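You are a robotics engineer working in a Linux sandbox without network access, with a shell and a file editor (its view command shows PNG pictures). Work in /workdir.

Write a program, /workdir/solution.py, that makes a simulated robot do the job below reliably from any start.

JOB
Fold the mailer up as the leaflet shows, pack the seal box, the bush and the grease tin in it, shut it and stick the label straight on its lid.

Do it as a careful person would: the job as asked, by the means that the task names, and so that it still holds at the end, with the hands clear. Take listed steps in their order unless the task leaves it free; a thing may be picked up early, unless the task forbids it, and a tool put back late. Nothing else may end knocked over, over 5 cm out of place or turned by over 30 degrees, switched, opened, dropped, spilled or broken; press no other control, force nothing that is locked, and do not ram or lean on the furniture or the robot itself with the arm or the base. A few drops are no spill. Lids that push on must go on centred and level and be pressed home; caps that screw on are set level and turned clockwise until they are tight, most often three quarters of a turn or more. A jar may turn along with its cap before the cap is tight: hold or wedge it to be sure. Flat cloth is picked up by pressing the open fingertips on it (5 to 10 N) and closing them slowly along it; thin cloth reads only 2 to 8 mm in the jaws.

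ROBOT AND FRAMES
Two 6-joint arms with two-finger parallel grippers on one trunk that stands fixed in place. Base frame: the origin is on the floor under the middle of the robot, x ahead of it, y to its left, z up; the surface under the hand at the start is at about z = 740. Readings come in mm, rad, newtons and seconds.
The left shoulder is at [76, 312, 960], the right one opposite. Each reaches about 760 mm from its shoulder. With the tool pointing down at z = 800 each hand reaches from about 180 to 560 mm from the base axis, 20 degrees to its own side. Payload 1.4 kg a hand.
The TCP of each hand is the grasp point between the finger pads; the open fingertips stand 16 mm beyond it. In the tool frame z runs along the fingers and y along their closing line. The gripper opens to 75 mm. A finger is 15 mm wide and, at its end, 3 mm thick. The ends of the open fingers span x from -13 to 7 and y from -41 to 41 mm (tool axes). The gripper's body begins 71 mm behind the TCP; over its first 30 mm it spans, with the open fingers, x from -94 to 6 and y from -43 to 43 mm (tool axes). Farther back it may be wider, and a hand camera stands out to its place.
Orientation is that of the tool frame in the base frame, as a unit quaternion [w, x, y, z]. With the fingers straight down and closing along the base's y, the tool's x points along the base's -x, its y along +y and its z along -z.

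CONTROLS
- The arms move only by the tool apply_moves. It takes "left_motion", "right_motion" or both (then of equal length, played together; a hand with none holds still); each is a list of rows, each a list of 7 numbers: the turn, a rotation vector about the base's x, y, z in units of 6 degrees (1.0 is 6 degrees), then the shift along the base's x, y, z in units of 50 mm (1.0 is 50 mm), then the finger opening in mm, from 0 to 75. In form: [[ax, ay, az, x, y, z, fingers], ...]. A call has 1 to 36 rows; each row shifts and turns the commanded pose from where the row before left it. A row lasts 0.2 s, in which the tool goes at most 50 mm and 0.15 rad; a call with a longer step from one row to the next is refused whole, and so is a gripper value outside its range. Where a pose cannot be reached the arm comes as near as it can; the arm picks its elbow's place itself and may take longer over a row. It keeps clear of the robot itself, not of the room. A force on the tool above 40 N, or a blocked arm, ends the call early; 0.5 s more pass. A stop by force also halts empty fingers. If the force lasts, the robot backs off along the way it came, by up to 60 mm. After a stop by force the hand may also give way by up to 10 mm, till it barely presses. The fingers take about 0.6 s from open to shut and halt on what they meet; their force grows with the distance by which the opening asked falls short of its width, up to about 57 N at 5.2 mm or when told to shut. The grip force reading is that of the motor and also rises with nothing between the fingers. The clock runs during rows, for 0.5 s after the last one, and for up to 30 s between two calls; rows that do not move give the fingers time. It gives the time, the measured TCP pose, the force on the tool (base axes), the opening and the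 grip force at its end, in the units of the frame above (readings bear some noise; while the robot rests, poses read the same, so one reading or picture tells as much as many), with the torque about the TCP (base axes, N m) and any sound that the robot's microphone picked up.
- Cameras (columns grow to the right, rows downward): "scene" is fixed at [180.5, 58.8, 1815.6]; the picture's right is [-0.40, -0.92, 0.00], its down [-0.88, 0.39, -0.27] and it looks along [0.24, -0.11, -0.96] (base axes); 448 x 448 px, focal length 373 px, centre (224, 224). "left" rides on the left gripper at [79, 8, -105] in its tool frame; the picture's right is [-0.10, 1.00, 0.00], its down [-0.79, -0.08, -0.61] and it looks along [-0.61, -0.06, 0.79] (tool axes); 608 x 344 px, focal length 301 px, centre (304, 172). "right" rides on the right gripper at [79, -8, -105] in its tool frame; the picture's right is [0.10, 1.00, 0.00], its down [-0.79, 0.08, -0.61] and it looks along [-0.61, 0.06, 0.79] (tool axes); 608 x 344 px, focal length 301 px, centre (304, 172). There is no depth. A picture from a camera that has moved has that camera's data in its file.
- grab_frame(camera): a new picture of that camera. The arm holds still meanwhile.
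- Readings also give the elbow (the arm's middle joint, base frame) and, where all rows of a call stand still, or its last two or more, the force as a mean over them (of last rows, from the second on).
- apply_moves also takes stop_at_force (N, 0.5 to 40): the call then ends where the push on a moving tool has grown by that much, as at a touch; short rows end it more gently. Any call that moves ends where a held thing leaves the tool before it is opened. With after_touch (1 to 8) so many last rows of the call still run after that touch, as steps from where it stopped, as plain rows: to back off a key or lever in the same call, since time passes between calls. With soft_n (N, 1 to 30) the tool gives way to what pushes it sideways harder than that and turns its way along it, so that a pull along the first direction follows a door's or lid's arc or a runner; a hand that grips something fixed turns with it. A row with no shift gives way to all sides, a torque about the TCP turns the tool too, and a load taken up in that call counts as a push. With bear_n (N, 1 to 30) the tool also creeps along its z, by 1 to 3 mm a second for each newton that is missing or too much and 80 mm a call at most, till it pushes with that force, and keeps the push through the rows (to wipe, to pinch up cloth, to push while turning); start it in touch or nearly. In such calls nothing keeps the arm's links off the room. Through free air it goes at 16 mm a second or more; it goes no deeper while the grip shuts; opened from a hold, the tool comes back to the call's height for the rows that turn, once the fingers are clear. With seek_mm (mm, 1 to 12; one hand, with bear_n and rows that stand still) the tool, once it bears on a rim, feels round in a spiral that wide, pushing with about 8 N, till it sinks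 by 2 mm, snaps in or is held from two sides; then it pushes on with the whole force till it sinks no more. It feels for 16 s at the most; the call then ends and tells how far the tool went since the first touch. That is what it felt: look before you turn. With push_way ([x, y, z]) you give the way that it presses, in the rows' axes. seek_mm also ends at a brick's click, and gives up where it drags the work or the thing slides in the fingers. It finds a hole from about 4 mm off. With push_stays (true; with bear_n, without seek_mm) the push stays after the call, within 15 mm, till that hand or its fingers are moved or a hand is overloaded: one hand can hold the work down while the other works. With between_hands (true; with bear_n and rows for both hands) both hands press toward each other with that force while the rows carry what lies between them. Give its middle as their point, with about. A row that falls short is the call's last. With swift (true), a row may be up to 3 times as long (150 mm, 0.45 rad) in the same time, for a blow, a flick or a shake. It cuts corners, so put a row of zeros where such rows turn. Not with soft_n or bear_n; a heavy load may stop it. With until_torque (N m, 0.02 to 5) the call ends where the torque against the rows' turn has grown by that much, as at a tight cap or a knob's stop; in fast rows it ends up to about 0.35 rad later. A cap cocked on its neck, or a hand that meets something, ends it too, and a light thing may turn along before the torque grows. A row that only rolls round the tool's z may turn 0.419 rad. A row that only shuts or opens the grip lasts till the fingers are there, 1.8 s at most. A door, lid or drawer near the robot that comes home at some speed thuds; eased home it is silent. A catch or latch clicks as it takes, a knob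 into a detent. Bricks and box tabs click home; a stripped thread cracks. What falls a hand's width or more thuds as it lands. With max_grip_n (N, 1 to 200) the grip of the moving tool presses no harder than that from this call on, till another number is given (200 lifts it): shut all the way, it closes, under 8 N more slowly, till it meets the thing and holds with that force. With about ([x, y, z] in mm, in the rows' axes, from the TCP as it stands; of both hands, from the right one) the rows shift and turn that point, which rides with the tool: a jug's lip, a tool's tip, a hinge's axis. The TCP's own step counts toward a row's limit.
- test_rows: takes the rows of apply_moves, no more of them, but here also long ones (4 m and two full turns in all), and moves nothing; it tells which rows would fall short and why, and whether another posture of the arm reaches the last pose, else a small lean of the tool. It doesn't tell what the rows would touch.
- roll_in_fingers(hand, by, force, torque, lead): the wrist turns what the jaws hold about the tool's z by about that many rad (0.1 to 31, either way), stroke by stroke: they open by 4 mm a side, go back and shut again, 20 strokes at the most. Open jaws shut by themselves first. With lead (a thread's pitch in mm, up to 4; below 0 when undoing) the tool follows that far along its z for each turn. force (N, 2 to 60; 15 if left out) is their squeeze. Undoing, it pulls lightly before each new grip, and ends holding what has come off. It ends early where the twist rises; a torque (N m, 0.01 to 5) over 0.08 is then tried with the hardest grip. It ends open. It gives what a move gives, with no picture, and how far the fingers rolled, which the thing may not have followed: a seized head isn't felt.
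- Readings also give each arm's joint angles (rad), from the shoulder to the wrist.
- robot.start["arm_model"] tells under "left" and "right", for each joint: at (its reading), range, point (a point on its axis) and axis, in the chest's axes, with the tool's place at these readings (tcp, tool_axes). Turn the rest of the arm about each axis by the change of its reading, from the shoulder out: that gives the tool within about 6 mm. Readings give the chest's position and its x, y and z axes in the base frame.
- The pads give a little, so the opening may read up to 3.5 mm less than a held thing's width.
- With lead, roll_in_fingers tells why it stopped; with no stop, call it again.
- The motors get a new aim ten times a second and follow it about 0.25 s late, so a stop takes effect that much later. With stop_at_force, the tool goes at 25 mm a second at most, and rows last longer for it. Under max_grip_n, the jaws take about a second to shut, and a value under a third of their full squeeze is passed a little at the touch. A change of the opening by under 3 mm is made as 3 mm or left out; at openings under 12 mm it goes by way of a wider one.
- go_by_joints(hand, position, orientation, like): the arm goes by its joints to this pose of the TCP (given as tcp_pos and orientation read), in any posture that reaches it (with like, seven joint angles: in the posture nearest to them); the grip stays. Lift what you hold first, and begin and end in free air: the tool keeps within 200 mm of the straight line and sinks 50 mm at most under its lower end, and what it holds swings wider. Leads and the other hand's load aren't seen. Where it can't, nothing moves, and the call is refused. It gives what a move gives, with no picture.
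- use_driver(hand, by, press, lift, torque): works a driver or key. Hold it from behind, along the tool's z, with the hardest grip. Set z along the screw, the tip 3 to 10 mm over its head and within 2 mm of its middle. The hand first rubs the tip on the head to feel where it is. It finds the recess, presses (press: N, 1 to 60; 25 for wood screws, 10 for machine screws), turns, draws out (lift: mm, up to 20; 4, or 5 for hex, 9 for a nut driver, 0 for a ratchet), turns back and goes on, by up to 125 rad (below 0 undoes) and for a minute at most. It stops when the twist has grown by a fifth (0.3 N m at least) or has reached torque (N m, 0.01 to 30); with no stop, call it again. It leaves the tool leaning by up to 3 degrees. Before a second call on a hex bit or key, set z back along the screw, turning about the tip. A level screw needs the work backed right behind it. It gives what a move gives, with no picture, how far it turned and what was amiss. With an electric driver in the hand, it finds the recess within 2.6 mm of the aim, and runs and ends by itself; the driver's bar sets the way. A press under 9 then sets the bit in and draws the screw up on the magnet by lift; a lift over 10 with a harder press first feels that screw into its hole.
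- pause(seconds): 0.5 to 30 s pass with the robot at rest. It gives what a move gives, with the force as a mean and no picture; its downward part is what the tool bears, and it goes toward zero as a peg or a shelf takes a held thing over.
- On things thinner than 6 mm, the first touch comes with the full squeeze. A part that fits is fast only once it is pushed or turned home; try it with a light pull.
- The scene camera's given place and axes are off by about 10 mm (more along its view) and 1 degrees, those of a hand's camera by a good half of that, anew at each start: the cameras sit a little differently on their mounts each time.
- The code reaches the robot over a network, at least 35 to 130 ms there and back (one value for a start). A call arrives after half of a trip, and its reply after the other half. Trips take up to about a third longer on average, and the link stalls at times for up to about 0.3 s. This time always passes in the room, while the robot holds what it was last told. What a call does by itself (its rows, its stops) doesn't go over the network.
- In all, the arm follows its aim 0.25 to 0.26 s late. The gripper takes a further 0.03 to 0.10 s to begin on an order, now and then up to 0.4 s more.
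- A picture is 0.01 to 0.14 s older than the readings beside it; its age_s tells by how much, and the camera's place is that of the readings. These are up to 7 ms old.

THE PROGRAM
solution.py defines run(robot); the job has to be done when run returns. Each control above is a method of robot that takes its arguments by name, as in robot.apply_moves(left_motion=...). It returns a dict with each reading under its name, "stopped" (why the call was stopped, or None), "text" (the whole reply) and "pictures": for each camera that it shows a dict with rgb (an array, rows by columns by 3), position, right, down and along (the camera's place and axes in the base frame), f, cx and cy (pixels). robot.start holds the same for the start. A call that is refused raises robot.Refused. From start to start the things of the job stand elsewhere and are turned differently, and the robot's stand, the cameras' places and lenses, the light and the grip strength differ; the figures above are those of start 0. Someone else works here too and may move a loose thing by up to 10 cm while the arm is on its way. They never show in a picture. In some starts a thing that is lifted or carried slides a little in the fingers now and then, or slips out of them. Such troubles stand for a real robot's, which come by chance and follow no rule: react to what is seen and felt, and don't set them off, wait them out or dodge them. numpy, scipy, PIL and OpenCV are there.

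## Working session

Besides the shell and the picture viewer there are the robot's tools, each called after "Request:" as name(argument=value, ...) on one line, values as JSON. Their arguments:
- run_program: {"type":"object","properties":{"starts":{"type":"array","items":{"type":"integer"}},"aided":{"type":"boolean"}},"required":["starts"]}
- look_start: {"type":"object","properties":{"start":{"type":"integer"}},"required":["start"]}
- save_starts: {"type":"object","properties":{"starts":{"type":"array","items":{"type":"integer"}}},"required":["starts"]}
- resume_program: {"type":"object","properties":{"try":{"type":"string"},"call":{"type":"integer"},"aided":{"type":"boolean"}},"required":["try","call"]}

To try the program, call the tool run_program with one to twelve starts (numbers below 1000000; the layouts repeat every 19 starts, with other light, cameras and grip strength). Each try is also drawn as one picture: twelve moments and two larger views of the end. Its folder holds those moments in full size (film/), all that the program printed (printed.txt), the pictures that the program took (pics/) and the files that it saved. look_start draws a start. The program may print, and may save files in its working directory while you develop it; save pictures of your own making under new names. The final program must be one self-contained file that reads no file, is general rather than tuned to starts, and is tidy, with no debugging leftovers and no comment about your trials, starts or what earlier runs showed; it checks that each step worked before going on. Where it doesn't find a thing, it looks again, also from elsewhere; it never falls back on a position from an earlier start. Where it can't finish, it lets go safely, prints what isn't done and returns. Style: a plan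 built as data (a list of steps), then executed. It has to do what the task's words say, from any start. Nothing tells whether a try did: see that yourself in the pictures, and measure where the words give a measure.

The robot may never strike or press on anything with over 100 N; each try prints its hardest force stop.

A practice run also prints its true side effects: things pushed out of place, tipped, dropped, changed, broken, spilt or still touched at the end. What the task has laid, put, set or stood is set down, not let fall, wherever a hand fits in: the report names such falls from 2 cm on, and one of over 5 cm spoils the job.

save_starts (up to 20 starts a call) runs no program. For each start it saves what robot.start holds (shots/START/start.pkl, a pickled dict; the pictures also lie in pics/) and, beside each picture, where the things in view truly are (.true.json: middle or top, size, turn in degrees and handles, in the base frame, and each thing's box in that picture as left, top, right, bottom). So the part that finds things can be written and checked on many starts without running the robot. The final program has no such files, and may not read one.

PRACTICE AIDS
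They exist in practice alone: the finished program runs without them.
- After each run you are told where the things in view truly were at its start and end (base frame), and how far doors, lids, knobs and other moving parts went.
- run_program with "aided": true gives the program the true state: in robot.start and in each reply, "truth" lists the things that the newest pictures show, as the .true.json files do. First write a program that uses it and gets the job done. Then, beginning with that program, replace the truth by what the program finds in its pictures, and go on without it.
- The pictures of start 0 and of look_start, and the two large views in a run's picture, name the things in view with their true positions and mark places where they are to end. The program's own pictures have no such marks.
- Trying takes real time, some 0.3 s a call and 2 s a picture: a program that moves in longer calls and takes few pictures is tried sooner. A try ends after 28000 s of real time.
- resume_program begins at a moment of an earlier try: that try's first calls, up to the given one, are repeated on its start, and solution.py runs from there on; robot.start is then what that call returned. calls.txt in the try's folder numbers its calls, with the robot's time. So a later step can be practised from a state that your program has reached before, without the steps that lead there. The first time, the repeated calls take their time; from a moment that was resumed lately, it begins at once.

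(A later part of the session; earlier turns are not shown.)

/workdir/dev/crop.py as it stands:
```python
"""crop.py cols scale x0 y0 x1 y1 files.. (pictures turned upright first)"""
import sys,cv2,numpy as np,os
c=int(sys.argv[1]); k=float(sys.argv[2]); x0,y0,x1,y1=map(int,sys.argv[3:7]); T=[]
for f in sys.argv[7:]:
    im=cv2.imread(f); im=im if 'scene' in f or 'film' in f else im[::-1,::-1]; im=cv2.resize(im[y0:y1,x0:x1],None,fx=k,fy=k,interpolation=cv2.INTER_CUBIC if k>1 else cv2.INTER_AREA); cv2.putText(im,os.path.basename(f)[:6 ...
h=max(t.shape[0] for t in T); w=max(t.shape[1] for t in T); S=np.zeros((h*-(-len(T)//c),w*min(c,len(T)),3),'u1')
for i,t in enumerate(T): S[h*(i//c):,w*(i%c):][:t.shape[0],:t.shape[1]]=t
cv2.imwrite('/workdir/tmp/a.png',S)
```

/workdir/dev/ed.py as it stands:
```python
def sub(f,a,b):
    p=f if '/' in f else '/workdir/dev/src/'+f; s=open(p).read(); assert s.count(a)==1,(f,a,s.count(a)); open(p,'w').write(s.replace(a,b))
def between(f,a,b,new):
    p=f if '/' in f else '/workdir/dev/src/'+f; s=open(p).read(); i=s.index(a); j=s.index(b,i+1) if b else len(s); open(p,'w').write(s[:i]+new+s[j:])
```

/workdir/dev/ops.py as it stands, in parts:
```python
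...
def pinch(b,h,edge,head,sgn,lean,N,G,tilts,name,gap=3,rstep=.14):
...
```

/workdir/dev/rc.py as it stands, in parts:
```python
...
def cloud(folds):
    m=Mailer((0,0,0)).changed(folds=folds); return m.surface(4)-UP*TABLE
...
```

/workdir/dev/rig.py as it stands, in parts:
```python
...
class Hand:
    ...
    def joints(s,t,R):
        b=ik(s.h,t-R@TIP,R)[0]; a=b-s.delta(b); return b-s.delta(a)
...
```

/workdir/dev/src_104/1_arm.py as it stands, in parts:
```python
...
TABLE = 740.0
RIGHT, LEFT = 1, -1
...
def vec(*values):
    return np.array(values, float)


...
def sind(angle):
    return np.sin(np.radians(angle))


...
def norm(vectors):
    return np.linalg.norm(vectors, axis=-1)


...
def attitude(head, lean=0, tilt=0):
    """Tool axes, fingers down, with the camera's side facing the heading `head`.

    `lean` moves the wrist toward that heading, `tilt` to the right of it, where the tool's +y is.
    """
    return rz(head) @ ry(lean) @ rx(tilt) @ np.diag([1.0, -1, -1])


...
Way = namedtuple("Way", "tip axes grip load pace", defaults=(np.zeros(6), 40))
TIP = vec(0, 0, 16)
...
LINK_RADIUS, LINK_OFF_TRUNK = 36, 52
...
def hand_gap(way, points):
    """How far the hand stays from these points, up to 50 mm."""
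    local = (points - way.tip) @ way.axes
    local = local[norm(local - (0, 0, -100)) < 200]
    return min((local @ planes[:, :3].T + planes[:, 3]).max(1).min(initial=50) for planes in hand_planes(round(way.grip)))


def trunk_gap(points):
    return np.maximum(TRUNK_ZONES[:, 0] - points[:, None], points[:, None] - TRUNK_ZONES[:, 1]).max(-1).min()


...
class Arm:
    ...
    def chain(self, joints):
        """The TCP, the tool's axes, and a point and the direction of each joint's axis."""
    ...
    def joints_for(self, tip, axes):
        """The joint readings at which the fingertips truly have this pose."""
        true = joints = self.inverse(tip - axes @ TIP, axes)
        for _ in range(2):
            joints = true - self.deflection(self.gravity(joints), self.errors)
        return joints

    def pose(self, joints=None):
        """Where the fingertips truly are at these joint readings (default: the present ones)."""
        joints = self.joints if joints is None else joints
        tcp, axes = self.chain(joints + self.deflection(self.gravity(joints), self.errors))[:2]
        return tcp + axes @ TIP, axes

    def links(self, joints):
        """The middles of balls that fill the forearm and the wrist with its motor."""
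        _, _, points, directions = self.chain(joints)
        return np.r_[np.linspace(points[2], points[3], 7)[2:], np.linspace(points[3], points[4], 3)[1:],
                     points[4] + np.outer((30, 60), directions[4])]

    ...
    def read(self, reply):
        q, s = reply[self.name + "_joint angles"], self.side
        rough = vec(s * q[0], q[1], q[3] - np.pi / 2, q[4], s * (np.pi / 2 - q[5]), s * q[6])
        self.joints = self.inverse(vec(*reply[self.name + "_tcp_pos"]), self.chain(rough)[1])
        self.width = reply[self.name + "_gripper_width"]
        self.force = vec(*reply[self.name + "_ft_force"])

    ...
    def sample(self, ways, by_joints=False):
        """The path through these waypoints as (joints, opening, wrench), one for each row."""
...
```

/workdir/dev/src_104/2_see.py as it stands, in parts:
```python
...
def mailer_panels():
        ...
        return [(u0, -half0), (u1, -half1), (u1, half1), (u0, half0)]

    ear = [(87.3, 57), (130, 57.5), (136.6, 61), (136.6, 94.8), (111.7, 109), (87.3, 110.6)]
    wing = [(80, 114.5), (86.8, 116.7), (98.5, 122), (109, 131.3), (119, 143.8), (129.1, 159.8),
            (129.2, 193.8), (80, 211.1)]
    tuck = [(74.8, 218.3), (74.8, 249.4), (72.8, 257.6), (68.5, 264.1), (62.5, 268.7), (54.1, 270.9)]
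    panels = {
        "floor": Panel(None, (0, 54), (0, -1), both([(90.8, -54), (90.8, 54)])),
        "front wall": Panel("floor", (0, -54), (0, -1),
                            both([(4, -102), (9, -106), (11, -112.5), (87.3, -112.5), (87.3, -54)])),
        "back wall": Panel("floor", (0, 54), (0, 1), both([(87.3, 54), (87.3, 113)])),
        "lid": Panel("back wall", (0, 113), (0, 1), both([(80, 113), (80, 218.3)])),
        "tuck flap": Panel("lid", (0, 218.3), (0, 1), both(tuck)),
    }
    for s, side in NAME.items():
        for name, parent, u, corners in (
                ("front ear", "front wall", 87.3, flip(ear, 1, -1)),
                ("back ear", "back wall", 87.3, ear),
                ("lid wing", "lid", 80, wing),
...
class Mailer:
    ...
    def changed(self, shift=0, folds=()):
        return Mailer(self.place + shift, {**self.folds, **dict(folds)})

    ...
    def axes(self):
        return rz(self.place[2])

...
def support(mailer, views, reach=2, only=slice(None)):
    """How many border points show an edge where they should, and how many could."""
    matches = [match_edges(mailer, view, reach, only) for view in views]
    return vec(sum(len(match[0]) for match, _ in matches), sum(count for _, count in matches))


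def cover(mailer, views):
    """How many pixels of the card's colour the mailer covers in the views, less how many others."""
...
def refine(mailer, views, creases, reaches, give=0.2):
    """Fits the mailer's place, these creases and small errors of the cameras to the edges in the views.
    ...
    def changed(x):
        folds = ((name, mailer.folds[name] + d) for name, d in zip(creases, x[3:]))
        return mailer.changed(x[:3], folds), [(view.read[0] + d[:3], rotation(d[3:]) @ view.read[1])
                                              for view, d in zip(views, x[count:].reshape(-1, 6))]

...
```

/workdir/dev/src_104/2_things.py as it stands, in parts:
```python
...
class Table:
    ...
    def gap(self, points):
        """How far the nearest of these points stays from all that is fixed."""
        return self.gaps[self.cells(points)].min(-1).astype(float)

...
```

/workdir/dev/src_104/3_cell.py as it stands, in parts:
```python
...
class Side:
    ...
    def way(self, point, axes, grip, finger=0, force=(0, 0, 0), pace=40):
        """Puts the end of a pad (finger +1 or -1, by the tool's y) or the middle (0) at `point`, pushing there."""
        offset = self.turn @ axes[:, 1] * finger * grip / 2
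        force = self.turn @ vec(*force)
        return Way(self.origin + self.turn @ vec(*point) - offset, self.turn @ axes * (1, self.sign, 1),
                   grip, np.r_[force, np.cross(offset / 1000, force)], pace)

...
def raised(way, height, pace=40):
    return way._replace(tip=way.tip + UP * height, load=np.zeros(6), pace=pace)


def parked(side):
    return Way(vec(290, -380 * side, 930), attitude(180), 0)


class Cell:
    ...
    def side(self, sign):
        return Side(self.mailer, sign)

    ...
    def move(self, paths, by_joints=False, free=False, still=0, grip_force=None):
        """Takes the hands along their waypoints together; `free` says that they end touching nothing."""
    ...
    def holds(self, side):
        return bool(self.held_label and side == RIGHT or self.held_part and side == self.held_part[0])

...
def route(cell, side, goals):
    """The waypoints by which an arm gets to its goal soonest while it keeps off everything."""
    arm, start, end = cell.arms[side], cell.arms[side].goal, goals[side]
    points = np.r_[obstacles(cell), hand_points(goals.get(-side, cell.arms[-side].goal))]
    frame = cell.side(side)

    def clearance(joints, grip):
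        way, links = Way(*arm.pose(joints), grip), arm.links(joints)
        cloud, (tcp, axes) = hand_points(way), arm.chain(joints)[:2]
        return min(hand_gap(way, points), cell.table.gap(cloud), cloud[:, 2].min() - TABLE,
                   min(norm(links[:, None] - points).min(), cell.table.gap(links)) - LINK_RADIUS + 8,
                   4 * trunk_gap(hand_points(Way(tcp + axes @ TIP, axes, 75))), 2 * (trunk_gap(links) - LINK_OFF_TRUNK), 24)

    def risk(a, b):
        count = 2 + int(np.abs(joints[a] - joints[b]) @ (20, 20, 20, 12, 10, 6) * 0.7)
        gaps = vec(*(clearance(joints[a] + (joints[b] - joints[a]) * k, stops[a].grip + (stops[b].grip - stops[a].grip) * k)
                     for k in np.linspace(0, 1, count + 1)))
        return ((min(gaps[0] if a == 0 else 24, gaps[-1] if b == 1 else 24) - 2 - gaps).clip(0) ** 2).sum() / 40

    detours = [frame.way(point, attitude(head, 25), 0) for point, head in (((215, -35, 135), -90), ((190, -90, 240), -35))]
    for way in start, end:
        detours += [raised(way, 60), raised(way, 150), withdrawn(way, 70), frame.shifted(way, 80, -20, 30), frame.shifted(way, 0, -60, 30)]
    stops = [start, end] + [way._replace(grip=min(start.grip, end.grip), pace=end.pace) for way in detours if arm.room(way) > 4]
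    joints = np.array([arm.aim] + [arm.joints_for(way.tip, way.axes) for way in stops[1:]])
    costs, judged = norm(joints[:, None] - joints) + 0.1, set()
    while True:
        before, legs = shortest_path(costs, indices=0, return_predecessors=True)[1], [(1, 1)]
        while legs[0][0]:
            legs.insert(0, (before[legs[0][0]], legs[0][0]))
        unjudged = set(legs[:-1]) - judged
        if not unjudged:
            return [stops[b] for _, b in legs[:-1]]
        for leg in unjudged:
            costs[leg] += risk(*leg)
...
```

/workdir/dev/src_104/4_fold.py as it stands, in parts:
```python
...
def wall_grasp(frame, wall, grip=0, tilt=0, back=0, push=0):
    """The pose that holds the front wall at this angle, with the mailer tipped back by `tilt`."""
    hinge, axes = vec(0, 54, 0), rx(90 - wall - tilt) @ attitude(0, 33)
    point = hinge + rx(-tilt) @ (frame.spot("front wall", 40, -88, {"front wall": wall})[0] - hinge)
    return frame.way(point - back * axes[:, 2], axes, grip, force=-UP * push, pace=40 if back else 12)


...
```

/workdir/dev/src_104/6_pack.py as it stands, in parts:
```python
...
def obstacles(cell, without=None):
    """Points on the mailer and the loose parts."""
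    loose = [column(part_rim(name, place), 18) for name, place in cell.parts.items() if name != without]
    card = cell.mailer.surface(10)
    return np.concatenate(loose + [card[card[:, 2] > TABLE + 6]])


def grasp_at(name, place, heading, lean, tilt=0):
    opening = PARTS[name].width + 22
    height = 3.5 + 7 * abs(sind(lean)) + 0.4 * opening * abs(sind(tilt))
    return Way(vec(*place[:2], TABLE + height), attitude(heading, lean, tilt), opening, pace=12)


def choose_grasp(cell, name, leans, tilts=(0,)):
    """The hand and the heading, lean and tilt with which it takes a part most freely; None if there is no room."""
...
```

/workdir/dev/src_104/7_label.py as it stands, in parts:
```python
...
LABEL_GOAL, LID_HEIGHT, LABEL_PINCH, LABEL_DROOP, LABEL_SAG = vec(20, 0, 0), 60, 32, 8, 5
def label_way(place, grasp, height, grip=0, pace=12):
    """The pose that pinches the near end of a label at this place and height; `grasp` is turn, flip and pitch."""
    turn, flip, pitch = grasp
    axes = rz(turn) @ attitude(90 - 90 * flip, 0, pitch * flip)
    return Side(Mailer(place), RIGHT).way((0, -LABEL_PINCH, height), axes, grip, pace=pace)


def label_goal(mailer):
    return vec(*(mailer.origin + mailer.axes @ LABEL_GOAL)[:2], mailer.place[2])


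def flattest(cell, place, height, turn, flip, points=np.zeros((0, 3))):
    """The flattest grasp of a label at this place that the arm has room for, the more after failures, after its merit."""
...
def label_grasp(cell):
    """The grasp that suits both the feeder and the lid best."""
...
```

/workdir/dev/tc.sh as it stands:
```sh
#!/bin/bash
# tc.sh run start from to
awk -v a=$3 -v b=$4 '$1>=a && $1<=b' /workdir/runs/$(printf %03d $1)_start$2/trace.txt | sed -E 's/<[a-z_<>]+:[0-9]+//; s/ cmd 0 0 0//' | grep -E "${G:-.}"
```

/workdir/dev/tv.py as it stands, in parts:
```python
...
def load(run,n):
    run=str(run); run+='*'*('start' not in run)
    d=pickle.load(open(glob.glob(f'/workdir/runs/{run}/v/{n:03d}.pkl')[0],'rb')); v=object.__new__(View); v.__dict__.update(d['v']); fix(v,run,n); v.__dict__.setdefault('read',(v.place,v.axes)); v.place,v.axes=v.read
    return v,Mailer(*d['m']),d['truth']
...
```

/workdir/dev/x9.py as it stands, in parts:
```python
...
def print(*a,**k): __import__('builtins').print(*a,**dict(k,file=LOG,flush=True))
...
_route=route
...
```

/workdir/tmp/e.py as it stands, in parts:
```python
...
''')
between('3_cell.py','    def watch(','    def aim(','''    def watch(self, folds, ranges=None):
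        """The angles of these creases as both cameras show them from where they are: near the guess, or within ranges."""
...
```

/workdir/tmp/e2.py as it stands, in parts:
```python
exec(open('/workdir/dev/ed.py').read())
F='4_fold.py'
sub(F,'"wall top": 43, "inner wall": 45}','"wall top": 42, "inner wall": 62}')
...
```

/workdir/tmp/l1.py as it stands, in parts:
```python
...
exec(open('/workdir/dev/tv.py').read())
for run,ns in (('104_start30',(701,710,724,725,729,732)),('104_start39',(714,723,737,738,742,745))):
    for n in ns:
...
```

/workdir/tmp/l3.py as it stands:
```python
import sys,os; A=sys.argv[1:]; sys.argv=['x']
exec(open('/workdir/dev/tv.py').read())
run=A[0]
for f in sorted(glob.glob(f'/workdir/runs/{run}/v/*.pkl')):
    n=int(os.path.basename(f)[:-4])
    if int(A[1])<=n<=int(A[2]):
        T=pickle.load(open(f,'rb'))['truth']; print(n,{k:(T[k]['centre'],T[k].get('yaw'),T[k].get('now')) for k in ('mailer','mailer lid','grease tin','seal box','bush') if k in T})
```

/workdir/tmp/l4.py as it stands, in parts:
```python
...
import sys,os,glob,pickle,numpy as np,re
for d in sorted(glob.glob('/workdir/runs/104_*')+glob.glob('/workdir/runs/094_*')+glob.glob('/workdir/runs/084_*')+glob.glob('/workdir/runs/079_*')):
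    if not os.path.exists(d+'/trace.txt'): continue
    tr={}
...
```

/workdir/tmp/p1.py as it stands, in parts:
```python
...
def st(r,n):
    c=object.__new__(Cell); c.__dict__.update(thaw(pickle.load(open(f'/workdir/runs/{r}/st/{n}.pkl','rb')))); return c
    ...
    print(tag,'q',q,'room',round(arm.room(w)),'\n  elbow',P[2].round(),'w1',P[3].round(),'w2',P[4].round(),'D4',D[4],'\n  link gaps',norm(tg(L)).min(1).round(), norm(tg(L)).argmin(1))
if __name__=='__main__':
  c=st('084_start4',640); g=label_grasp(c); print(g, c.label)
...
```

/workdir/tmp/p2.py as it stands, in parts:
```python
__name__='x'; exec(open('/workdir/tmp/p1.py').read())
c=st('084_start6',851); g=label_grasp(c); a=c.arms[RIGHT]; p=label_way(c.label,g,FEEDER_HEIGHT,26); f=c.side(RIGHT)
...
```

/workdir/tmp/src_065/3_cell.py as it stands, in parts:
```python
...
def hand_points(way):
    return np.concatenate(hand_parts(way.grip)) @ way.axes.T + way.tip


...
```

```bash
cd /workdir; cat > tmp/l5.py <<'E'
import sys; sys.argv=['x']
exec(open('/workdir/tmp/p1.py').read().split("if __name__")[0])
def path(c,side,goal):
    arm=c.arms[side]; r=_route(c,side,{side:goal}); M=c.mailer
    print('stops',[((w.tip-M.origin)@M.axes).round() for w in r])
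    pts=obstacles(c)
    for q,g,_ in arm.sample(r,True):
        t,a=arm.pose(q); print('  ',((t-M.origin)@M.axes).round(),'hand',round(hand_gap(Way(t,a,arm.width),pts)),'tip',round(norm(pts-t).min()),'link',round(norm(arm.links(q)[:,None]-pts).min()-36))
def put(c,side,w): a=c.arms[side]; a.goal=w; a.aim=a.joints=a.joints_for(w.tip,w.axes)
c=st('104_start30',697); c.label=st('104_start30',732).label; c.failures=[]
g=label_grasp(c); pinch=label_way(c.label,g,75,26); put(c,LEFT,parked(LEFT)); c.held_label=g; c.arms[RIGHT].width=0
put(c,RIGHT,raised(pinch._replace(tip=pinch.tip + 10 * pinch.axes[:, 2] * (1, 1, 0), grip=0),60))
m,g=flattest(c,label_goal(c.mailer),60,*g[:2]); print(g); touch=77*sind(98-g[2])
path(c,RIGHT,label_way(label_goal(c.mailer),g,60+touch+45,pace=30))
put(c,RIGHT,label_way(label_goal(c.mailer),g,60+touch+18,pace=30))
path(c,LEFT,c.side(LEFT).way((32, 36, LID_HEIGHT + 112), attitude(0, 25), 0))
c=st('104_start37',528); p=c.parts.pop('grease tin'); c.parts['grease tin']=p; side,pose=choose_grasp(c,'grease tin',(39,)); del c.parts['grease tin']; put(c,RIGHT,parked(RIGHT))
gr=grasp_at('grease tin',p,*pose); put(c,LEFT,raised(gr._replace(grip=0),35)); c.arms[LEFT].width=47; c.held_part=LEFT,'grease tin',gr
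path(c,LEFT,c.side(LEFT).way((38,-25,135),attitude(-90,39),0))
E
python3 tmp/l5.py
```

```text
(np.float64(0.0), -1, 61)
stops [array([ 20., -32., 151.])]
   [ 426. -168.  124.] hand 50 tip 361 link 489
   [ 403. -152.  112.] hand 50 tip 332 link 464
   [ 381. -137.  102.] hand 50 tip 306 link 437
   [ 359. -124.   92.] hand 50 tip 280 link 410
   [ 338. -112.   83.] hand 50 tip 256 link 384
   [ 318. -100.   76.] hand 50 tip 233 link 356
   [298. -89.  69.] hand 50 tip 211 link 330
   [278. -78.  64.] hand 50 tip 189 link 303
   [258. -68.  60.] hand 50 tip 168 link 277
   [238. -58.  59.] hand 50 tip 148 link 253
   [218. -49.  59.] hand 50 tip 127 link 230
   [197. -40.  61.] hand 50 tip 106 link 209
   [176. -33.  65.] hand 50 tip 85 link 191
   [154. -26.  72.] hand 44 tip 64 link 177
   [132. -22.  80.] hand 31 tip 45 link 168
   [109. -19.  91.] hand 21 tip 35 link 163
   [ 86. -18. 103.] hand 25 tip 36 link 162
   [ 63. -20. 118.] hand 36 tip 50 link 166
   [ 41. -25. 134.] hand 47 tip 66 link 175
   [ 20. -32. 151.] hand 50 tip 82 link 187
stops [array([-32.,  36., 172.])]
   [-369.  -18.  190.] hand 50 tip 307 link 377
   [-349.   -2.  189.] hand 50 tip 288 link 365
   [-327.   13.  188.] hand 50 tip 268 link 353
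   [-302.   26.  187.] hand 50 tip 247 link 341
   [-277.   37.  186.] hand 50 tip 224 link 329
   [-249.   46.  185.] hand 50 tip 202 link 317
   [-221.   52.  184.] hand 50 tip 179 link 306
   [-191.   56.  182.] hand 50 tip 157 link 296
   [-160.   58.  180.] hand 50 tip 138 link 286
   [-128.   56.  178.] hand 50 tip 124 link 278
   [-96.  53. 176.] hand 50 tip 116 link 272
   [-64.  46. 174.] hand 50 tip 113 link 266
   [-32.  36. 172.] hand 50 tip 109 link 261
stops [array([-38., -25., 135.])]
   [-308.  183.   54.] hand 50 tip 231 link 170
   [-271.  174.   64.] hand 50 tip 195 link 144
   [-237.  163.   74.] hand 49 tip 159 link 123
   [-204.  148.   84.] hand 37 tip 125 link 103
   [-173.  131.   93.] hand 24 tip 92 link 79
   [-146.  112.  101.] hand 12 tip 62 link 64
   [-120.   92.  108.] hand -3 tip 35 link 61
   [-98.  70. 115.] hand -8 tip 13 link 68
   [-79.  47. 121.] hand -6 tip 11 link 80
   [-62.  23. 126.] hand 12 tip 34 link 98
   [-49.  -1. 131.] hand 38 tip 58 link 117
   [-38. -25. 135.] hand 50 tip 82 link 138
```

```bash
cd /workdir; cat dev/ed.py; cat > tmp/e1.py <<'E'
exec(open('/workdir/dev/ed.py').read())
between('3_cell.py','''    frame = cell.side(side)

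    def clearance(''','''    detours = [frame.way(''','''    frame = cell.side(side)
    held, narrowest = (70 if cell.held_label else 30, arm.width) if cell.holds(side) else (0, 0)

    def clearances(joints, grip):
        """The gaps of the hand, of what it holds and of the arm to the loose things, the fixed ones and the robot."""
        way, links = Way(*arm.pose(joints), max(grip, narrowest)), arm.links(joints)
        cloud, (tcp, axes) = hand_points(way), arm.chain(joints)[:2]
        return np.r_[hand_gap(way, points), cell.table.gap(cloud), cloud[:, 2].min() - TABLE,
                     vec(norm(way.tip - points).min(), cell.table.gap(way.tip[None]), way.tip[2] - TABLE) - held,
                     vec(norm(links[:, None] - points).min(), cell.table.gap(links)) - LINK_RADIUS + 8,
                     4 * trunk_gap(hand_points(Way(tcp + axes @ TIP, axes, 75))), 2 * (trunk_gap(links) - LINK_OFF_TRUNK)]

    def risk(a, b):
        """What a leg lacks in clearance. Near the start and the goal, the gaps may be as small as they are there."""
        count = 2 + int(np.abs(joints[a] - joints[b]) @ (20, 20, 20, 12, 10, 6) * 0.7)
        gaps = vec(*(clearances(joints[a] + (joints[b] - joints[a]) * k, stops[a].grip + (stops[b].grip - stops[a].grip) * k)
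                     for k in np.linspace(0, 1, count + 1)))
        growth = 3 * np.arange(count + 1)[:, None]
        wanted = np.minimum(gaps[0] + growth if a == 0 else 24, gaps[-1] + growth[::-1] if b == 1 else 24)
        return ((wanted.clip(max=24) - 2 - gaps).clip(0).max(1) ** 2).sum() / 40

''')
sub('4_fold.py','''    frame = cell.side(side)
    cell.move({side: [wall_grasp(frame, 87, 46)] * 4''','''    """Stops pressing before it lets go, or the wound-up arm would dive."""
    frame = cell.side(side)
    cell.move({side: [wall_grasp(frame, 87)]})
    cell.move({side: [wall_grasp(frame, 87, 46)] * 4''')
E
python3 tmp/e1.py; sed -n '/^def route/,/^# ---/p' dev/src/3_cell.py; cat dev/fake.py
```

```text
def sub(f,a,b):
    p=f if '/' in f else '/workdir/dev/src/'+f; s=open(p).read(); assert s.count(a)==1,(f,a,s.count(a)); open(p,'w').write(s.replace(a,b))
def between(f,a,b,new):
    p=f if '/' in f else '/workdir/dev/src/'+f; s=open(p).read(); i=s.index(a); j=s.index(b,i+1) if b else len(s); open(p,'w').write(s[:i]+new+s[j:])
def route(cell, side, goals):
    """The waypoints by which an arm gets to its goal soonest while it keeps off everything."""
    arm, start, end = cell.arms[side], cell.arms[side].goal, goals[side]
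    points = np.r_[obstacles(cell), hand_points(goals.get(-side, cell.arms[-side].goal))]
    frame = cell.side(side)
    held, narrowest = (70 if cell.held_label else 30, arm.width) if cell.holds(side) else (0, 0)

    def clearances(joints, grip):
        """The gaps of the hand, of what it holds and of the arm to the loose things, the fixed ones and the robot."""
        way, links = Way(*arm.pose(joints), max(grip, narrowest)), arm.links(joints)
        cloud, (tcp, axes) = hand_points(way), arm.chain(joints)[:2]
        return np.r_[hand_gap(way, points), cell.table.gap(cloud), cloud[:, 2].min() - TABLE,
                     vec(norm(way.tip - points).min(), cell.table.gap(way.tip[None]), way.tip[2] - TABLE) - held,
                     vec(norm(links[:, None] - points).min(), cell.table.gap(links)) - LINK_RADIUS + 8,
                     4 * trunk_gap(hand_points(Way(tcp + axes @ TIP, axes, 75))), 2 * (trunk_gap(links) - LINK_OFF_TRUNK)]

    def risk(a, b):
        """What a leg lacks in clearance. Near the start and the goal, the gaps may be as small as they are there."""
        count = 2 + int(np.abs(joints[a] - joints[b]) @ (20, 20, 20, 12, 10, 6) * 0.7)
        gaps = vec(*(clearances(joints[a] + (joints[b] - joints[a]) * k, stops[a].grip + (stops[b].grip - stops[a].grip) * k)
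                     for k in np.linspace(0, 1, count + 1)))
        growth = 3 * np.arange(count + 1)[:, None]
        wanted = np.minimum(gaps[0] + growth if a == 0 else 24, gaps[-1] + growth[::-1] if b == 1 else 24)
        return ((wanted.clip(max=24) - 2 - gaps).clip(0).max(1) ** 2).sum() / 40

    detours = [frame.way(point, attitude(head, 25), 0) for point, head in (((215, -35, 135), -90), ((190, -90, 240), -35))]
    for way in start, end:
        detours += [raised(way, 60), raised(way, 150), withdrawn(way, 70), frame.shifted(way, 80, -20, 30), frame.shifted(way, 0, -60, 30)]
    stops = [start, end] + [way._replace(grip=min(start.grip, end.grip), pace=end.pace) for way in detours if arm.room(way) > 4]
    joints = np.array([arm.aim] + [arm.joints_for(way.tip, way.axes) for way in stops[1:]])
    costs, judged = norm(joints[:, None] - joints) + 0.1, set()
    while True:
        before, legs = shortest_path(costs, indices=0, return_predecessors=True)[1], [(1, 1)]
        while legs[0][0]:
            legs.insert(0, (before[legs[0][0]], legs[0][0]))
        unjudged = set(legs[:-1]) - judged
        if not unjudged:
            return [stops[b] for _, b in legs[:-1]]
        for leg in unjudged:
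            costs[leg] += risk(*leg)
        judged |= unjudged


# ---------------------------------------------------------------- calibration
"""dry run of solution.py against an ideal robot: reach, row limits, clearances"""
import sys,json
exec(compile(open('/workdir/solution.py').read(),'solution.py','exec'))
from scipy.spatial.transform import Rotation as Rot
class Refused(Exception): pass
class Fake:
    Refused=Refused
    def __init__(s,i):
        s.start=pickle.load(open(f'/workdir/shots/{i}/start.pkl','rb')); s.tr={}; s.i=i
        for c in('left','right','scene'):
            for t in json.load(open(f'/workdir/shots/{i}/pics/000_{c}.true.json'))['things']: s.tr[t['name']]=t
        s.k={g:Arm(g,s.start) for g in NAME}; s.p={g:a.sent for g,a in s.k.items()}; s.w={g:75 for g in NAME}; s.t=0
    def adopt(s,c): s.p={g:a.sent for g,a in c.arms.items()}
    def rep(s):
        r=dict(s.start); r['text']=''; r['truth']=[]; r['stopped']=None; r['t']=s.t
        for g,(p,R) in s.p.items():
            a=s.k[g].inverse(p,R); h=NAME[g]; r[h+'_tcp_pos']=p; r[h+'_joint angles']=[g*a[0],a[1],0,a[2]+np.pi/2,a[3],np.pi/2-g*a[4],g*a[5]]; r[h+'_gripper_width']=s.w[g]
        return r
    mg=200
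    def apply_moves(s,**k):
        s.mg=k.get('max_grip_n',s.mg)
        for g,h in NAME.items():
            for r in k.get(h+'_motion',[]):
                r=np.array(r); assert norm(r[3:6])<=1 and norm(r[:3])*6<=8.59 and 0<=r[6]<=75,r
                s.p[g]=(s.p[g][0]+r[3:6]*50,rotation(r[:3]*6)@s.p[g][1]); s.w[g]=max(r[6],70 if s.mg==15 else 0)
        s.t+=.5+.2*max(len(v) for n,v in k.items() if 'motion' in n); return s.rep()
    def pause(s,**k): return s.rep()
    def grab_frame(s,camera): return dict(pictures=s.start['pictures'],truth=[])
os.makedirs('/tmp/fake',exist_ok=True); os.chdir('/tmp/fake')
if os.path.exists('/workdir/dev/dry.py'): exec(open('/workdir/dev/dry.py').read())
for i in (eval(sys.argv[1]) if not sys.argv[1].isdigit() else [int(sys.argv[1])]):
    FAKE=Fake(i); print('--',i); run(FAKE)
print('dry ok')
```

```bash
cd /workdir; sed -n '32,75p' dev/src/2_see.py; cat > tmp/l6.py <<'E'
import sys,os; sys.argv=['x']
exec(open('/workdir/dev/tv.py').read())
R={}
for d in sorted(glob.glob('/workdir/runs/104_*')):
    run=os.path.basename(d); tr={}
    for l in open(d+'/trace.txt'): tr.setdefault(int(l.split()[0]),l.split()[1])
    for f in sorted(glob.glob(d+'/v/*.pkl')):
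        n=int(os.path.basename(f)[:-4])
        if n-1 in tr and n+1 in tr:
            k=tr[n+1].split('<')[0]
            if not re.match('bend_up|crease_|press_ears|set_down|shut|lead|anchor|slide',k): continue
            v,m,T=load(run,n); r=refine(m,[v],['front wall','back wall'] if 'ears' in k else (),(24,12,6,3)); a,b=support(r,[v])
            o=m.changed((np.random.choice((-1,1))*25,np.random.choice((-1,1))*25,5)); v2=load(run,n)[0]; r2=refine(o,[v2],(),(24,12,6,3)); a2,b2=support(r2,[v2])
            R.setdefault(k,[]).append((round(cover(r,[v])/(v.votes>0).sum(),2),round(a/b,2),run[9:],n,round(cover(r2,[v2])/(v2.votes>0).sum(),2) if norm((r2.place-r.place)[:2])>8 else -1))
for k,L in R.items():
    L.sort(); print(k,len(L),[tuple(map(str,l[:4])) for l in L[:4]],'median',L[len(L)//2][0],'| displaced',np.sort([l[4] for l in L])[::-1][:12]*100)
E
python3 tmp/l6.py | tr -d "'"
```

```text
class View:
    """A picture, its camera's pose, and what the hands hide in it."""

    def __init__(self, picture, place, axes, hands):
        self.rgb, self.place, self.axes, self.read = picture["rgb"], place, axes, (place, axes)
        self.focal, self.centre = picture["f"], vec(picture["cx"], picture["cy"]) - 0.5
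        self.hidden = np.zeros(self.rgb.shape[:2], np.uint8)
        for corners in hands:
            between = filled(corners, 5)
            ahead = between[(between - place) @ axes[:, 2] > 15]
            if len(ahead) > 2:
                cv2.fillConvexPoly(self.hidden, cv2.convexHull(self.project(ahead).astype(np.int32)), 1)
        self.hidden = cv2.dilate(self.hidden, np.ones((13, 13), np.uint8)) > 0

    def project(self, points, place=None, axes=None):
        local = (points - (self.place if place is None else place)) @ (self.axes if axes is None else axes)
        return local[..., :2] / np.maximum(local[..., 2:], 1) * self.focal + self.centre

    def rays(self, pixels):
        return unit(np.c_[(pixels - self.centre) / self.focal, np.ones(len(pixels))] @ self.axes.T)

    def on_plane(self, pixels, height):
        rays = self.rays(np.asarray(pixels, float).reshape(-1, 2))
        return self.place + rays * ((height - self.place[2]) / np.minimum(rays[:, 2:], -1e-3))

    @cached_property
    def blueness(self):
        """How much blue exceeds red, and where the picture has the card's colour (nan if hidden)."""
        red, green, blue = np.moveaxis(self.rgb.astype(np.float32), 2, 0)
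        excess = blue - red
        card = (excess > 0.2 * (blue + red) + 4) & (green - red > 0.2 * excess)
        return np.where(self.hidden, np.nan, excess), np.where(self.hidden, np.nan, card)

    @cached_property
    def votes(self):
        """1 where the picture has the card's colour, -1 where it has another, 0 where it is hidden."""
        return np.nan_to_num(2 * self.blueness[1] - 1).astype(np.int8)


# ---------------------------------------------------------------- the mailer

CARD, PIXELS_PER_POINT = 2.6, 25
Panel = namedtuple("Panel", "parent hinge out corners")

bend_up:10 42 [(0.97, 0.92, 34, 85), (0.97, 0.93, 23, 63), (0.97, 0.95, 36, 85), (0.97, 0.97, 30, 102)] median 0.98 | displaced [96. 96. 94. 93. 93. 92. 92. 92. 91. 91. 91. 91.]
crease_front_wall:17 13 [(0.95, 0.84, 48, 177), (0.96, 0.85, 51, 274), (0.96, 0.88, 51, 308), (0.97, 0.82, 30, 196)] median 0.97 | displaced [93. 90. 84. 83. 81. 80. 75. 75. 74. 74. 74. 71.]
press_ears:21 12 [(0.97, 0.98, 39, 377), (0.98, 0.93, 48, 350), (0.98, 0.96, 51, 496), (0.98, 0.98, 34, 401)] median 0.98 | displaced [97. 95. 91. 88. 88. 87. 86. 85. 84. 84. 84. 84.]
set_down:4 35 [(0.24, 0.0, 37, 538), (0.69, 0.76, 28, 516), (0.7, 0.76, 35, 512), (0.73, 0.19, 35, 472)] median 0.8 | displaced [82. 81. 80. 80. 79. 74. 72. 71. 71. 70. 68. 67.]
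lead_lid:29 12 [(0.32, 0.87, 35, 638), (0.34, 0.0, 51, 863), (0.35, 0.86, 51, 794), (0.36, 0.78, 46, 805)] median 0.41 | displaced [  38.   32.   31.   26.   22.   21.   11.   11. -100. -100. -100. -100.]
```

```bash
cd /workdir; sed -i 's/R.setdefault(k,\[\]).append(.*/R.setdefault(k,[]).append((round(a\/b,2),int(b),run[9:],n,round(a2\/b2,2) if norm((r2.place-r.place)[:2])>8 else -1))/' tmp/l6.py; python3 tmp/l6.py | tr -d "'"; cat dev/src/5_lid.py
```

```text
bend_up:10 42 [(0.92, 156, 34, 85), (0.93, 155, 23, 63), (0.94, 162, 28, 74), (0.95, 58, 23, 125)] median 0.98 | displaced [56. 55. 50. 49. 48. 48. 44. 38. 36. 34. 31. 30.]
crease_front_wall:17 13 [(0.82, 67, 30, 196), (0.84, 70, 48, 177), (0.85, 65, 51, 274), (0.88, 67, 51, 308)] median 0.9 | displaced [54. 43. 40. 38. 33. 26. 25. 24. 19. 19. 19. 19.]
press_ears:21 12 [(0.93, 70, 48, 350), (0.96, 76, 51, 496), (0.98, 50, 34, 401), (0.98, 64, 37, 408)] median 0.99 | displaced [27. 24. 23. 22. 21. 20. 19. 18.  2.  1.  0.  0.]
set_down:4 35 [(0.0, 205, 37, 538), (0.19, 256, 35, 472), (0.66, 208, 37, 518), (0.68, 236, 36, 631)] median 0.75 | displaced [61. 60. 59. 57. 55. 47. 40. 37. 26. 25. 24. 20.]
lead_lid:29 12 [(0.0, 20, 51, 863), (0.78, 87, 46, 805), (0.81, 81, 36, 791), (0.85, 84, 52, 665)] median 0.89 | displaced [  91.   84.   79.   21.   15.   15.   14.    6. -100. -100. -100. -100.]


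# ---------------------------------------------------------------- the lid

def follow(cell, side, ways, most, grip_force=None):
    """Takes a hand through these poses against the card's spring, adding up to `most` of what force it lacks."""
    extra = np.zeros(3)
    for way in ways:
        cell.move({side: [way._replace(load=way.load + np.r_[extra, 0, 0, 0])]}, grip_force=grip_force)
        extra = extra + 0.8 * cell.arms[side].lacking_force()
        extra *= min(1, most / (norm(extra) + 1e-9))


def withdrawn(way, distance, grip=None):
    return Way(way.tip - distance * way.axes[:, 2], way.axes, way.grip if grip is None else grip, pace=30)


def anchor_grasp(frame, lean):
    return frame.way((87, -16, 44), attitude(-90, lean), 38, pace=15)


def anchor(cell, side, force=16, lean=50):
    """Grips a side wall and presses it on the table. Returns the waypoints that leave it."""
    frame = cell.side(side)
    grasp = anchor_grasp(frame, lean)
    above = frame.shifted(grasp, 0, -20, 55)
    cell.travel({side: above})
    cell.move({side: [grasp]})
    cell.move({side: [grasp._replace(grip=0)]}, still=5, grip_force=25)
    cell.move({side: [grasp._replace(grip=0, load=np.r_[-force * UP, 0, 0, 0])]})
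    return [grasp._replace(grip=0)] + [grasp] * 3 + [above]


def turn_over(cell, side, grasp, start, peak):
    """Grips a flap and turns it about its crease; `grasp` gives the hand's pose for an angle. Returns its rest."""
    rest = 0.5 * peak + 9
    cell.travel({side: withdrawn(grasp(start), 60, 50)})
    cell.move({side: [grasp(start)._replace(grip=50)]})
    cell.move({side: [grasp(start)]}, still=5, grip_force=30)
    follow(cell, side, [grasp(angle) for angle in np.linspace(start, peak, 6)[[1, 2, 3, 4, 5, 5]]], 3)
    dwell(cell, side, 5)
    cell.move({side: [grasp(angle) for angle in np.linspace(peak - 10, rest, 3)]})
    cell.move({side: [grasp(rest)._replace(grip=40)] * 3 + [withdrawn(grasp(rest), 65, 40)]}, grip_force=200)
    return rest


def pincher(frame, flap, u, v, axes, angle, lid=None, gap=0, push=0, slack=0):
    """The pose in which one fingertip holds a flap of the lid at this angle while the other finger backs the lid."""
    folds, across = {flap: angle, "lid": frame.folds["lid"] if lid is None else lid}, -axes[:, 1]
    point, inward = frame.spot(flap, u, v, folds)
    point = point - inward * (gap + CARD / 2 + 7 * abs(inward @ axes[:, 0]) + 3 * max(0, -inward @ across))
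    corner, lid_inward = frame.spot("lid", min(u, 80), min(v, 218.3), folds)
    grip = max((corner - point) @ across,
               ((corner - point) @ lid_inward - 7 * abs(lid_inward @ axes[:, 0])) / (across @ lid_inward))
    grip += CARD / 2 + gap / 2 + slack
    return frame.way(point, axes, np.clip(grip, 14, 75), 1, push * (inward - (inward @ across) * across), 10)


def crease_wing(cell, side, peak=158, v=176, lean=58):
    frame = cell.side(side)
    start = frame.folds["lid wing"]

    def grasp(angle):
        point = frame.spot("lid wing", 106, 180, {"lid wing": angle})[0]
        return frame.way(point, rx(frame.folds["back wall"] + frame.folds["lid"] - 90) @ rz(-angle) @ attitude(0, 48), 0, pace=18)

    def way(angle, **options):
        return pincher(frame, "lid wing", 115, v, attitude(0, lean), angle,
                       slack=np.interp(angle, (85, 115), (10, 0)), **options)

    leave = anchor(cell, -side)
    if start < 55:
        start = turn_over(cell, side, grasp, start, 112)
    entry, clear = way(start, gap=14), way(85, gap=10)
    cell.travel({side: withdrawn(entry, 30)})
    cell.move({side: [entry]})
    follow(cell, side, [way(angle, push=1.2) for angle in np.linspace(start + 10, peak, 6)], 5, 16)
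    dwell(cell, side, 5)
    cell.move({side: [way(angle) for angle in np.linspace(peak - 8, 85, 5)] + [clear, withdrawn(clear, 40)]},
              grip_force=200)
    cell.move({-side: leave}, grip_force=200)


def crease_tuck(cell, side, peak=120):
    """Bends the tuck flap forward as far as the wrist goes, leaning the lid back to add to it."""
    frame = cell.side(side)
    start, upright = frame.folds["tuck flap"], 90 - frame.folds["back wall"]

    def grasp(angle):
        lid = np.interp(angle, (start, 60, peak), (frame.folds["lid"], upright - 5, upright - 47))
        point = frame.spot("tuck flap", 5, 247, {"tuck flap": angle, "lid": lid})[0]
        return frame.way(point, rx(angle + lid - upright) @ attitude(0, 44), 0, pace=18)

    leave = anchor(cell, -side)
    turn_over(cell, side, grasp, start, peak)
    cell.move({-side: leave}, grip_force=200)


def lead_lid(cell, side, bend=128):
    """Pinches the tuck flap against the lid and leads it in behind the front wall. Returns the mailer's side as seen."""
    frame = cell.side(side)
    upright = 90 - frame.folds["back wall"]

    def way(lid, tuck=bend, **options):
        roll = max(min(lid - upright - 31, 38), np.interp(tuck, (70, 115), (-4, -23)))
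        return pincher(frame, "tuck flap", 20, 255, rx(roll) @ attitude(0, 53), tuck, lid,
                       slack=np.interp(tuck, (103, 123), (22, 0)), **options)

    def leading(lid):
        return way(lid)._replace(load=np.r_[2.5 * frame.turn @ frame.spot("lid", 0, 180, {"lid": lid})[1], 0, 0, 0])

    def closing(first):
        lid, origin, back = first, frame.origin, frame.turn[:, 1]
        for end in first + 6, 71, 75, 79:
            yield from map(leading, [*np.arange(lid + 8, end - 3, 8), end, end])
            seen = cell.watch({"lid": end - 4, "tuck flap": bend}, {"lid": (first - 15, end + 10), "tuck flap": (95, 145)})
            lid, frame.origin = seen.folds["lid"], origin + back * ((seen.origin - cell.mailer.origin) @ back)
            if lid > 65:
                return
        cell.move({side: [way(45), way(first), way(first, 80, gap=12)]}, grip_force=200)
        raise Trouble("the lid sticks half way")

    leave = anchor(cell, -side) if frame.folds["lid"] < 20 else [cell.arms[-side].goal]
    cell.travel({side: withdrawn(way(frame.folds["lid"], frame.folds["tuck flap"], gap=18), 45)}, still=1)
    frame = cell.aim(side, ["lid", "tuck flap"])
    lid, start = frame.folds["lid"], min(frame.folds["tuck flap"], 99)
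    pinched = max(upright + 5, lid - 10)
    cell.move({side: [way(lid, start, gap=12)]})
    follow(cell, side, [way(np.interp(tuck, (start, 100, bend), (lid, min(lid + 12, pinched), pinched)), tuck,
                            push=1 + 0.06 * (min(tuck, 110) - start)) for tuck in np.linspace(start + 8, bend, 7)], 3, 25)
    cell.move({side: [way(pinched)]})
    cell.move({-side: leave}, grip_force=200)
    cell.travel({-side: cell.abreast(-side)})
    follow(cell, side, closing(pinched), 6.5, 25)
    return frame


def shut_lid(cell, side):
    """Leads the tuck flap in, unless it is in already, and presses the lid home."""
    tucked = cell.mailer.folds["lid"] > 72
    frame = cell.side(side) if tucked else lead_lid(cell, side)

    def presser(lid, grip, push, roll=6):
        point, inward = frame.spot("lid", 20, 180, {"lid": lid})
        return frame.way(point - 5.5 * inward, rx(roll) @ attitude(0, 53), grip, -1, push * inward, 6)

    if tucked:
        cell.travel({side: raised(presser(76, 62, 0), 30)})
    else:
        cell.move({side: [presser(73, 44, 3, 22), presser(76, 62, 3.5)]}, grip_force=200)
    cell.move({side: [presser(82, 62, 4), presser(91, 62, 6), presser(92, 62, 12)]}, still=15)
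    let_go(cell, side)


def lid_shut(cell):
    """Whether the views bear out a level lid better than one that stands proud."""
    if cell.mailer.folds["lid"] < 80:
        return False
    _, mailer, views = settle(cell.mailer, cell.views, {})
    level, proud = (mailer.changed(folds={"lid": angle}) for angle in (90, 82))
    return likeness(level, level, views) > likeness(proud, proud, views)
```

```bash
cd /workdir; dev/lg.py 104 51:740:960 | cut -c1-200
```

```text
#### 51 
762 at [450 41 -80] err [2 0 0] sh 0.9 llw=92/93
=762 t=1322 fold left lid wing in ok
763 go (-1,) [-10, 33]
787 at [454 43 -81] err [0 0 0] sh 0.88 l=/-10 tf=68/72
=787 t=1368 fold tuck flap in ok
788 go (-1,) [-14, 28]
aim l [-4 -6 -2] 0.2
809 watch l=-24.5/-7.5 tf=128.7/126.5 w 75 43 [-39 -8 -1]
!! 815 [stopped in row 3 (left hand): held thing left tool
824 watch l=31.0/48.9 tf=141.8/113.0 w 75 40 [-71 -19 -3]
830 watch l=42.4/68.0 tf=131.6/95.0 w 75 43 [-98 -20 -3]
!! 833 [stopped in row 7 (left hand): held thing left tool
842 at [332 32 -95] err [1 2 0] sh 0.86 l=16/17 tf=65/66 llw=86/87 lwt=94/82 liw=86/98
=842 t=1449 shut lid FAILED
842 slide [332 43 -93] [438 20 -78]
856 at [393 -33 -114] err [0 0 0] sh 0.82 fw=90/89 bw=89/88 tf=82/72 BAD
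857 go (1,) [11, -33]
aim r [0 0 0] 0.0
873 detour l 1 shut_lid 0.2
878 watch l=27.4/25.9 tf=107.2/108.2 w 40 73 [11 -2 -2]
887 watch l=63.3/64.4 tf=132.1/133.3 w 41 73 [12 -4 -2]
891 watch l=71.2/71.0 tf=130.8/121.2 w 41 73 [12 -6 -1]
901 at [397 -42 -116] err [-1 1 0] sh 0.87 l=91/84 tf=88/89
=901 t=1542 shut lid ok
901 slide [397 -31 -114] [426 20 -102]
919 go () [21]
922 detour r 1 stick_label 0.7
927 detour r 1 stick_label 0.1
!! 937 [right hand (row 4: arm would meet other arm; short by 15 mm and 0.052 rad)]
raised in [play:1017, move:994, travel:1002, park:1132]
stick label on: an arm fell short
!! 939 [right hand (row 1: arm would meet other arm; short by 10 mm and 0 rad)]
raised in [play:1017, move:994, back_off:2365, recovering:2375]
!! 942 [stopped in row 2 (left hand): arm was blocked (arm near other arm)
raised in [play:1017, move:994, travel:1002, home:1072]
stick label on: stopped in row 2 (left hand): arm was blocked (arm near other arm)
!! 944 [right hand (row 1: arm would meet other arm; short by 7 mm and 0 rad)]
raised in [play:1017, move:994, back_off:2365, recovering:2375]
!! 945 [left hand (row 1: arm would meet other arm; short by 17.0 mm and 0.052 rad), right hand (row 1: arm would
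raised in [play:1017, move:994, travel:1002, home:1072]
stick label on: stopped in row 1 (left hand): arm was blocked (arm near other arm)
!! 947 [right hand (row 1: arm would meet other arm; short by 10 mm and 0 rad)]
raised in [play:1017, move:994, back_off:2365, recovering:2375]
!! 948 [left hand (row 1: arm would meet other arm; short by 18.0 mm and 0.052 rad), right hand (row 1: arm would
raised in [play:1017, move:994, travel:1002, home:1072]
stick label on: stopped in row 1 (left hand): arm was blocked (arm near other arm)
!! 950 [right hand (row 1: arm would meet other arm; short by 14 mm and 0.017 rad)]
raised in [play:1017, move:994, back_off:2365, recovering:2375]
raised in [attempt:2407]
Stopped: it is not to be seen how try to stick label on went
!! 952 [right hand (row 1: arm would meet other arm; short by 15 mm and 0.017 rad)]
raised in [play:1017, move:994, back_off:2365, run:2433]
```

```bash
cd /workdir; dev/tc.sh 104 51 788 812 | cut -c1-110;  dev/tc.sh 104 51 932 941 | cut -c1-110; python3 dev/crop.py 3 0.75 0 0 608 344 runs/104_start51/v/{794_left,808_right,809_left,863_right,931_left}.png runs/104_start35/v/472_left.png; grep -A3 "^== call 46" runs/104_start35/log.txt | cut -c1-100
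```

```text
788 travel:2 R at 151 -84 214 err 1 1 -1 F 0 -3 0 w 75 g 0
788 travel:2 L at -152 -86 214 err -2 -1 -1 F -1 -2 0 w 75 g 0
789 travel:2 R at 87 -37 100 err 0 -1 1 F 0 -1 0 w 38 g 0
790 anchor:6 R at 85 -18 44 err -2 -2 0 F 0 1 -1 w 38 g 0
791 anchor:7 R at 85 -15 45 err -2 1 1 F 0 1 -1 w 9 g 30
792 anchor:8 R at 89 -21 39 err 2 -5 -5 cmd 0 0 -16 F 0 4 -22 w 9 g 30
793 travel:2 r at 89 -20 39 err 2 -4 -5 cmd 0 0 -16 F -1 4 -21 w 9 g 30
793 travel:2 L at -56 93 231 err 0 -2 3 F 0 0 0 w 59 g 0
795 lead_lid:29 r at 90 -20 39 err 3 -4 -5 cmd 0 0 -16 F 0 4 -21 w 9 g 30
795 lead_lid:29 L at -26 96 195 err -1 2 1 F 0 0 -1 w 59 g 0
796 follow:4 r at 89 -20 39 err 2 -4 -5 cmd 0 0 -16 F -1 5 -22 w 9 g 30
796 follow:4 L at -26 79 176 err -1 4 -3 cmd 0 0 -1 F 0 -3 -2 w 59 g 0
797 follow:4 r at 89 -20 39 err 2 -4 -5 cmd 0 0 -16 F 0 4 -21 w 9 g 30
797 follow:4 L at -25 65 169 err 0 0 -2 cmd 0 -1 -2 F 0 -2 -2 w 59 g 0
798 follow:4 r at 89 -20 39 err 2 -4 -5 cmd 0 0 -16 F 0 4 -22 w 9 g 30
798 follow:4 L at -25 53 161 err 0 -4 -2 cmd 0 -1 -2 F 1 0 -2 w 62 g 0
799 follow:4 r at 89 -20 39 err 2 -4 -5 cmd 0 0 -16 F 0 4 -21 w 9 g 30
799 follow:4 L at -27 47 150 err -3 -3 -3 cmd 0 -1 -2 F 1 1 -1 w 62 g 0
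800 follow:4 r at 89 -20 39 err 2 -4 -5 cmd 0 0 -16 F 0 4 -21 w 9 g 30
800 follow:4 L at -24 40 146 err 0 -1 0 cmd 0 -1 -1 F 2 1 -3 w 55 g 2
801 follow:4 r at 89 -20 39 err 2 -4 -5 cmd 0 0 -16 F 0 5 -21 w 9 g 30
801 follow:4 L at -24 51 141 err 1 17 2 cmd 0 0 -1 F 1 -5 -2 w 47 g 10
802 follow:4 r at 89 -20 39 err 2 -4 -5 cmd 0 0 -16 F -1 4 -21 w 9 g 30
802 follow:4 L at -24 49 140 err 1 19 7 cmd 0 -2 0 F 1 -2 -2 w 46 g 22
803 lead_lid:32 r at 89 -20 39 err 2 -4 -5 cmd 0 0 -16 F -1 4 -22 w 9 g 30
803 lead_lid:32 L at -24 52 140 err 1 22 7 F 1 -3 0 w 46 g 20
804 lead_lid:33 R at 87 -35 98 err 0 1 -1 F 0 -1 -1 w 38 g 0
805 travel:2 R at 164 0 180 err -1 0 0 F 1 -3 0 w 75 g 0
806 follow:4 L at -27 14 124 err -2 -9 -5 cmd 0 -2 0 F 1 2 0 w 44 g 16
807 follow:4 L at -25 16 124 err -1 -7 -5 cmd 0 -1 0 F 0 1 -1 w 43 g 16
810 follow:4 L at -25 -2 135 err -1 -1 -3 cmd 0 -1 1 F 0 -2 0 w 43 g 22
811 follow:4 L at -25 -11 128 err 0 0 -4 cmd 0 -1 1 F 0 -2 -1 w 43 g 23
812 follow:4 L at -23 -20 127 err 1 0 -1 cmd 0 -1 1 F 1 -1 0 w 43 g 12
932 lay_label:15 R at 23 -25 101 err 0 1 0 F -1 0 0 w 0 g 54
933 lay_label:16 R at 20 -28 68 err -2 2 3 F 0 0 0 w 0 g 54
934 lay_label:17 L at 20 22 64 err 0 0 2 cmd 0 0 -7 F 0 0 -10 w 24 g 0
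935 lay_label:21 R at 17 -47 122 err 1 2 0 F 2 1 1 w 16 g 0
935 lay_label:21 l at 20 22 63 err 0 0 1 cmd 0 0 -7 F 1 1 -10 w 24 g 0
936 let_go:1 L at 22 23 121 err 2 1 -1 F 0 0 1 w 24 g 0
937 travel:2 R at 100 8 137 err -311 58 -53 F -1 0 0 w 13 g 0
937 travel:2 L at -101 8 144 err 232 222 -46 F 0 -1 0 w 18 g 0
938 back_off:14 R at 99 8 137 err 0 -1 0 F 1 0 0 w 31 g 0
939 back_off:14 R at 99 10 139 err 6 -27 -28 F -1 0 0 w 31 g 0
940 back_off:14 L at -100 7 144 err 0 -1 0 F 0 0 0 w 36 g 0
941 back_off:14 L at -119 4 231 err -2 -1 1 F 1 4 2 w 36 g 0
== call 462 t=838 roll the left inner wall in ok
   463 go ('seal box',) [81]
   aim l [20.9 -1.1  0.7] 0.8
   482 at [418 -14 -98] err [-0.   0.6 -0.3] share 0.86  
```

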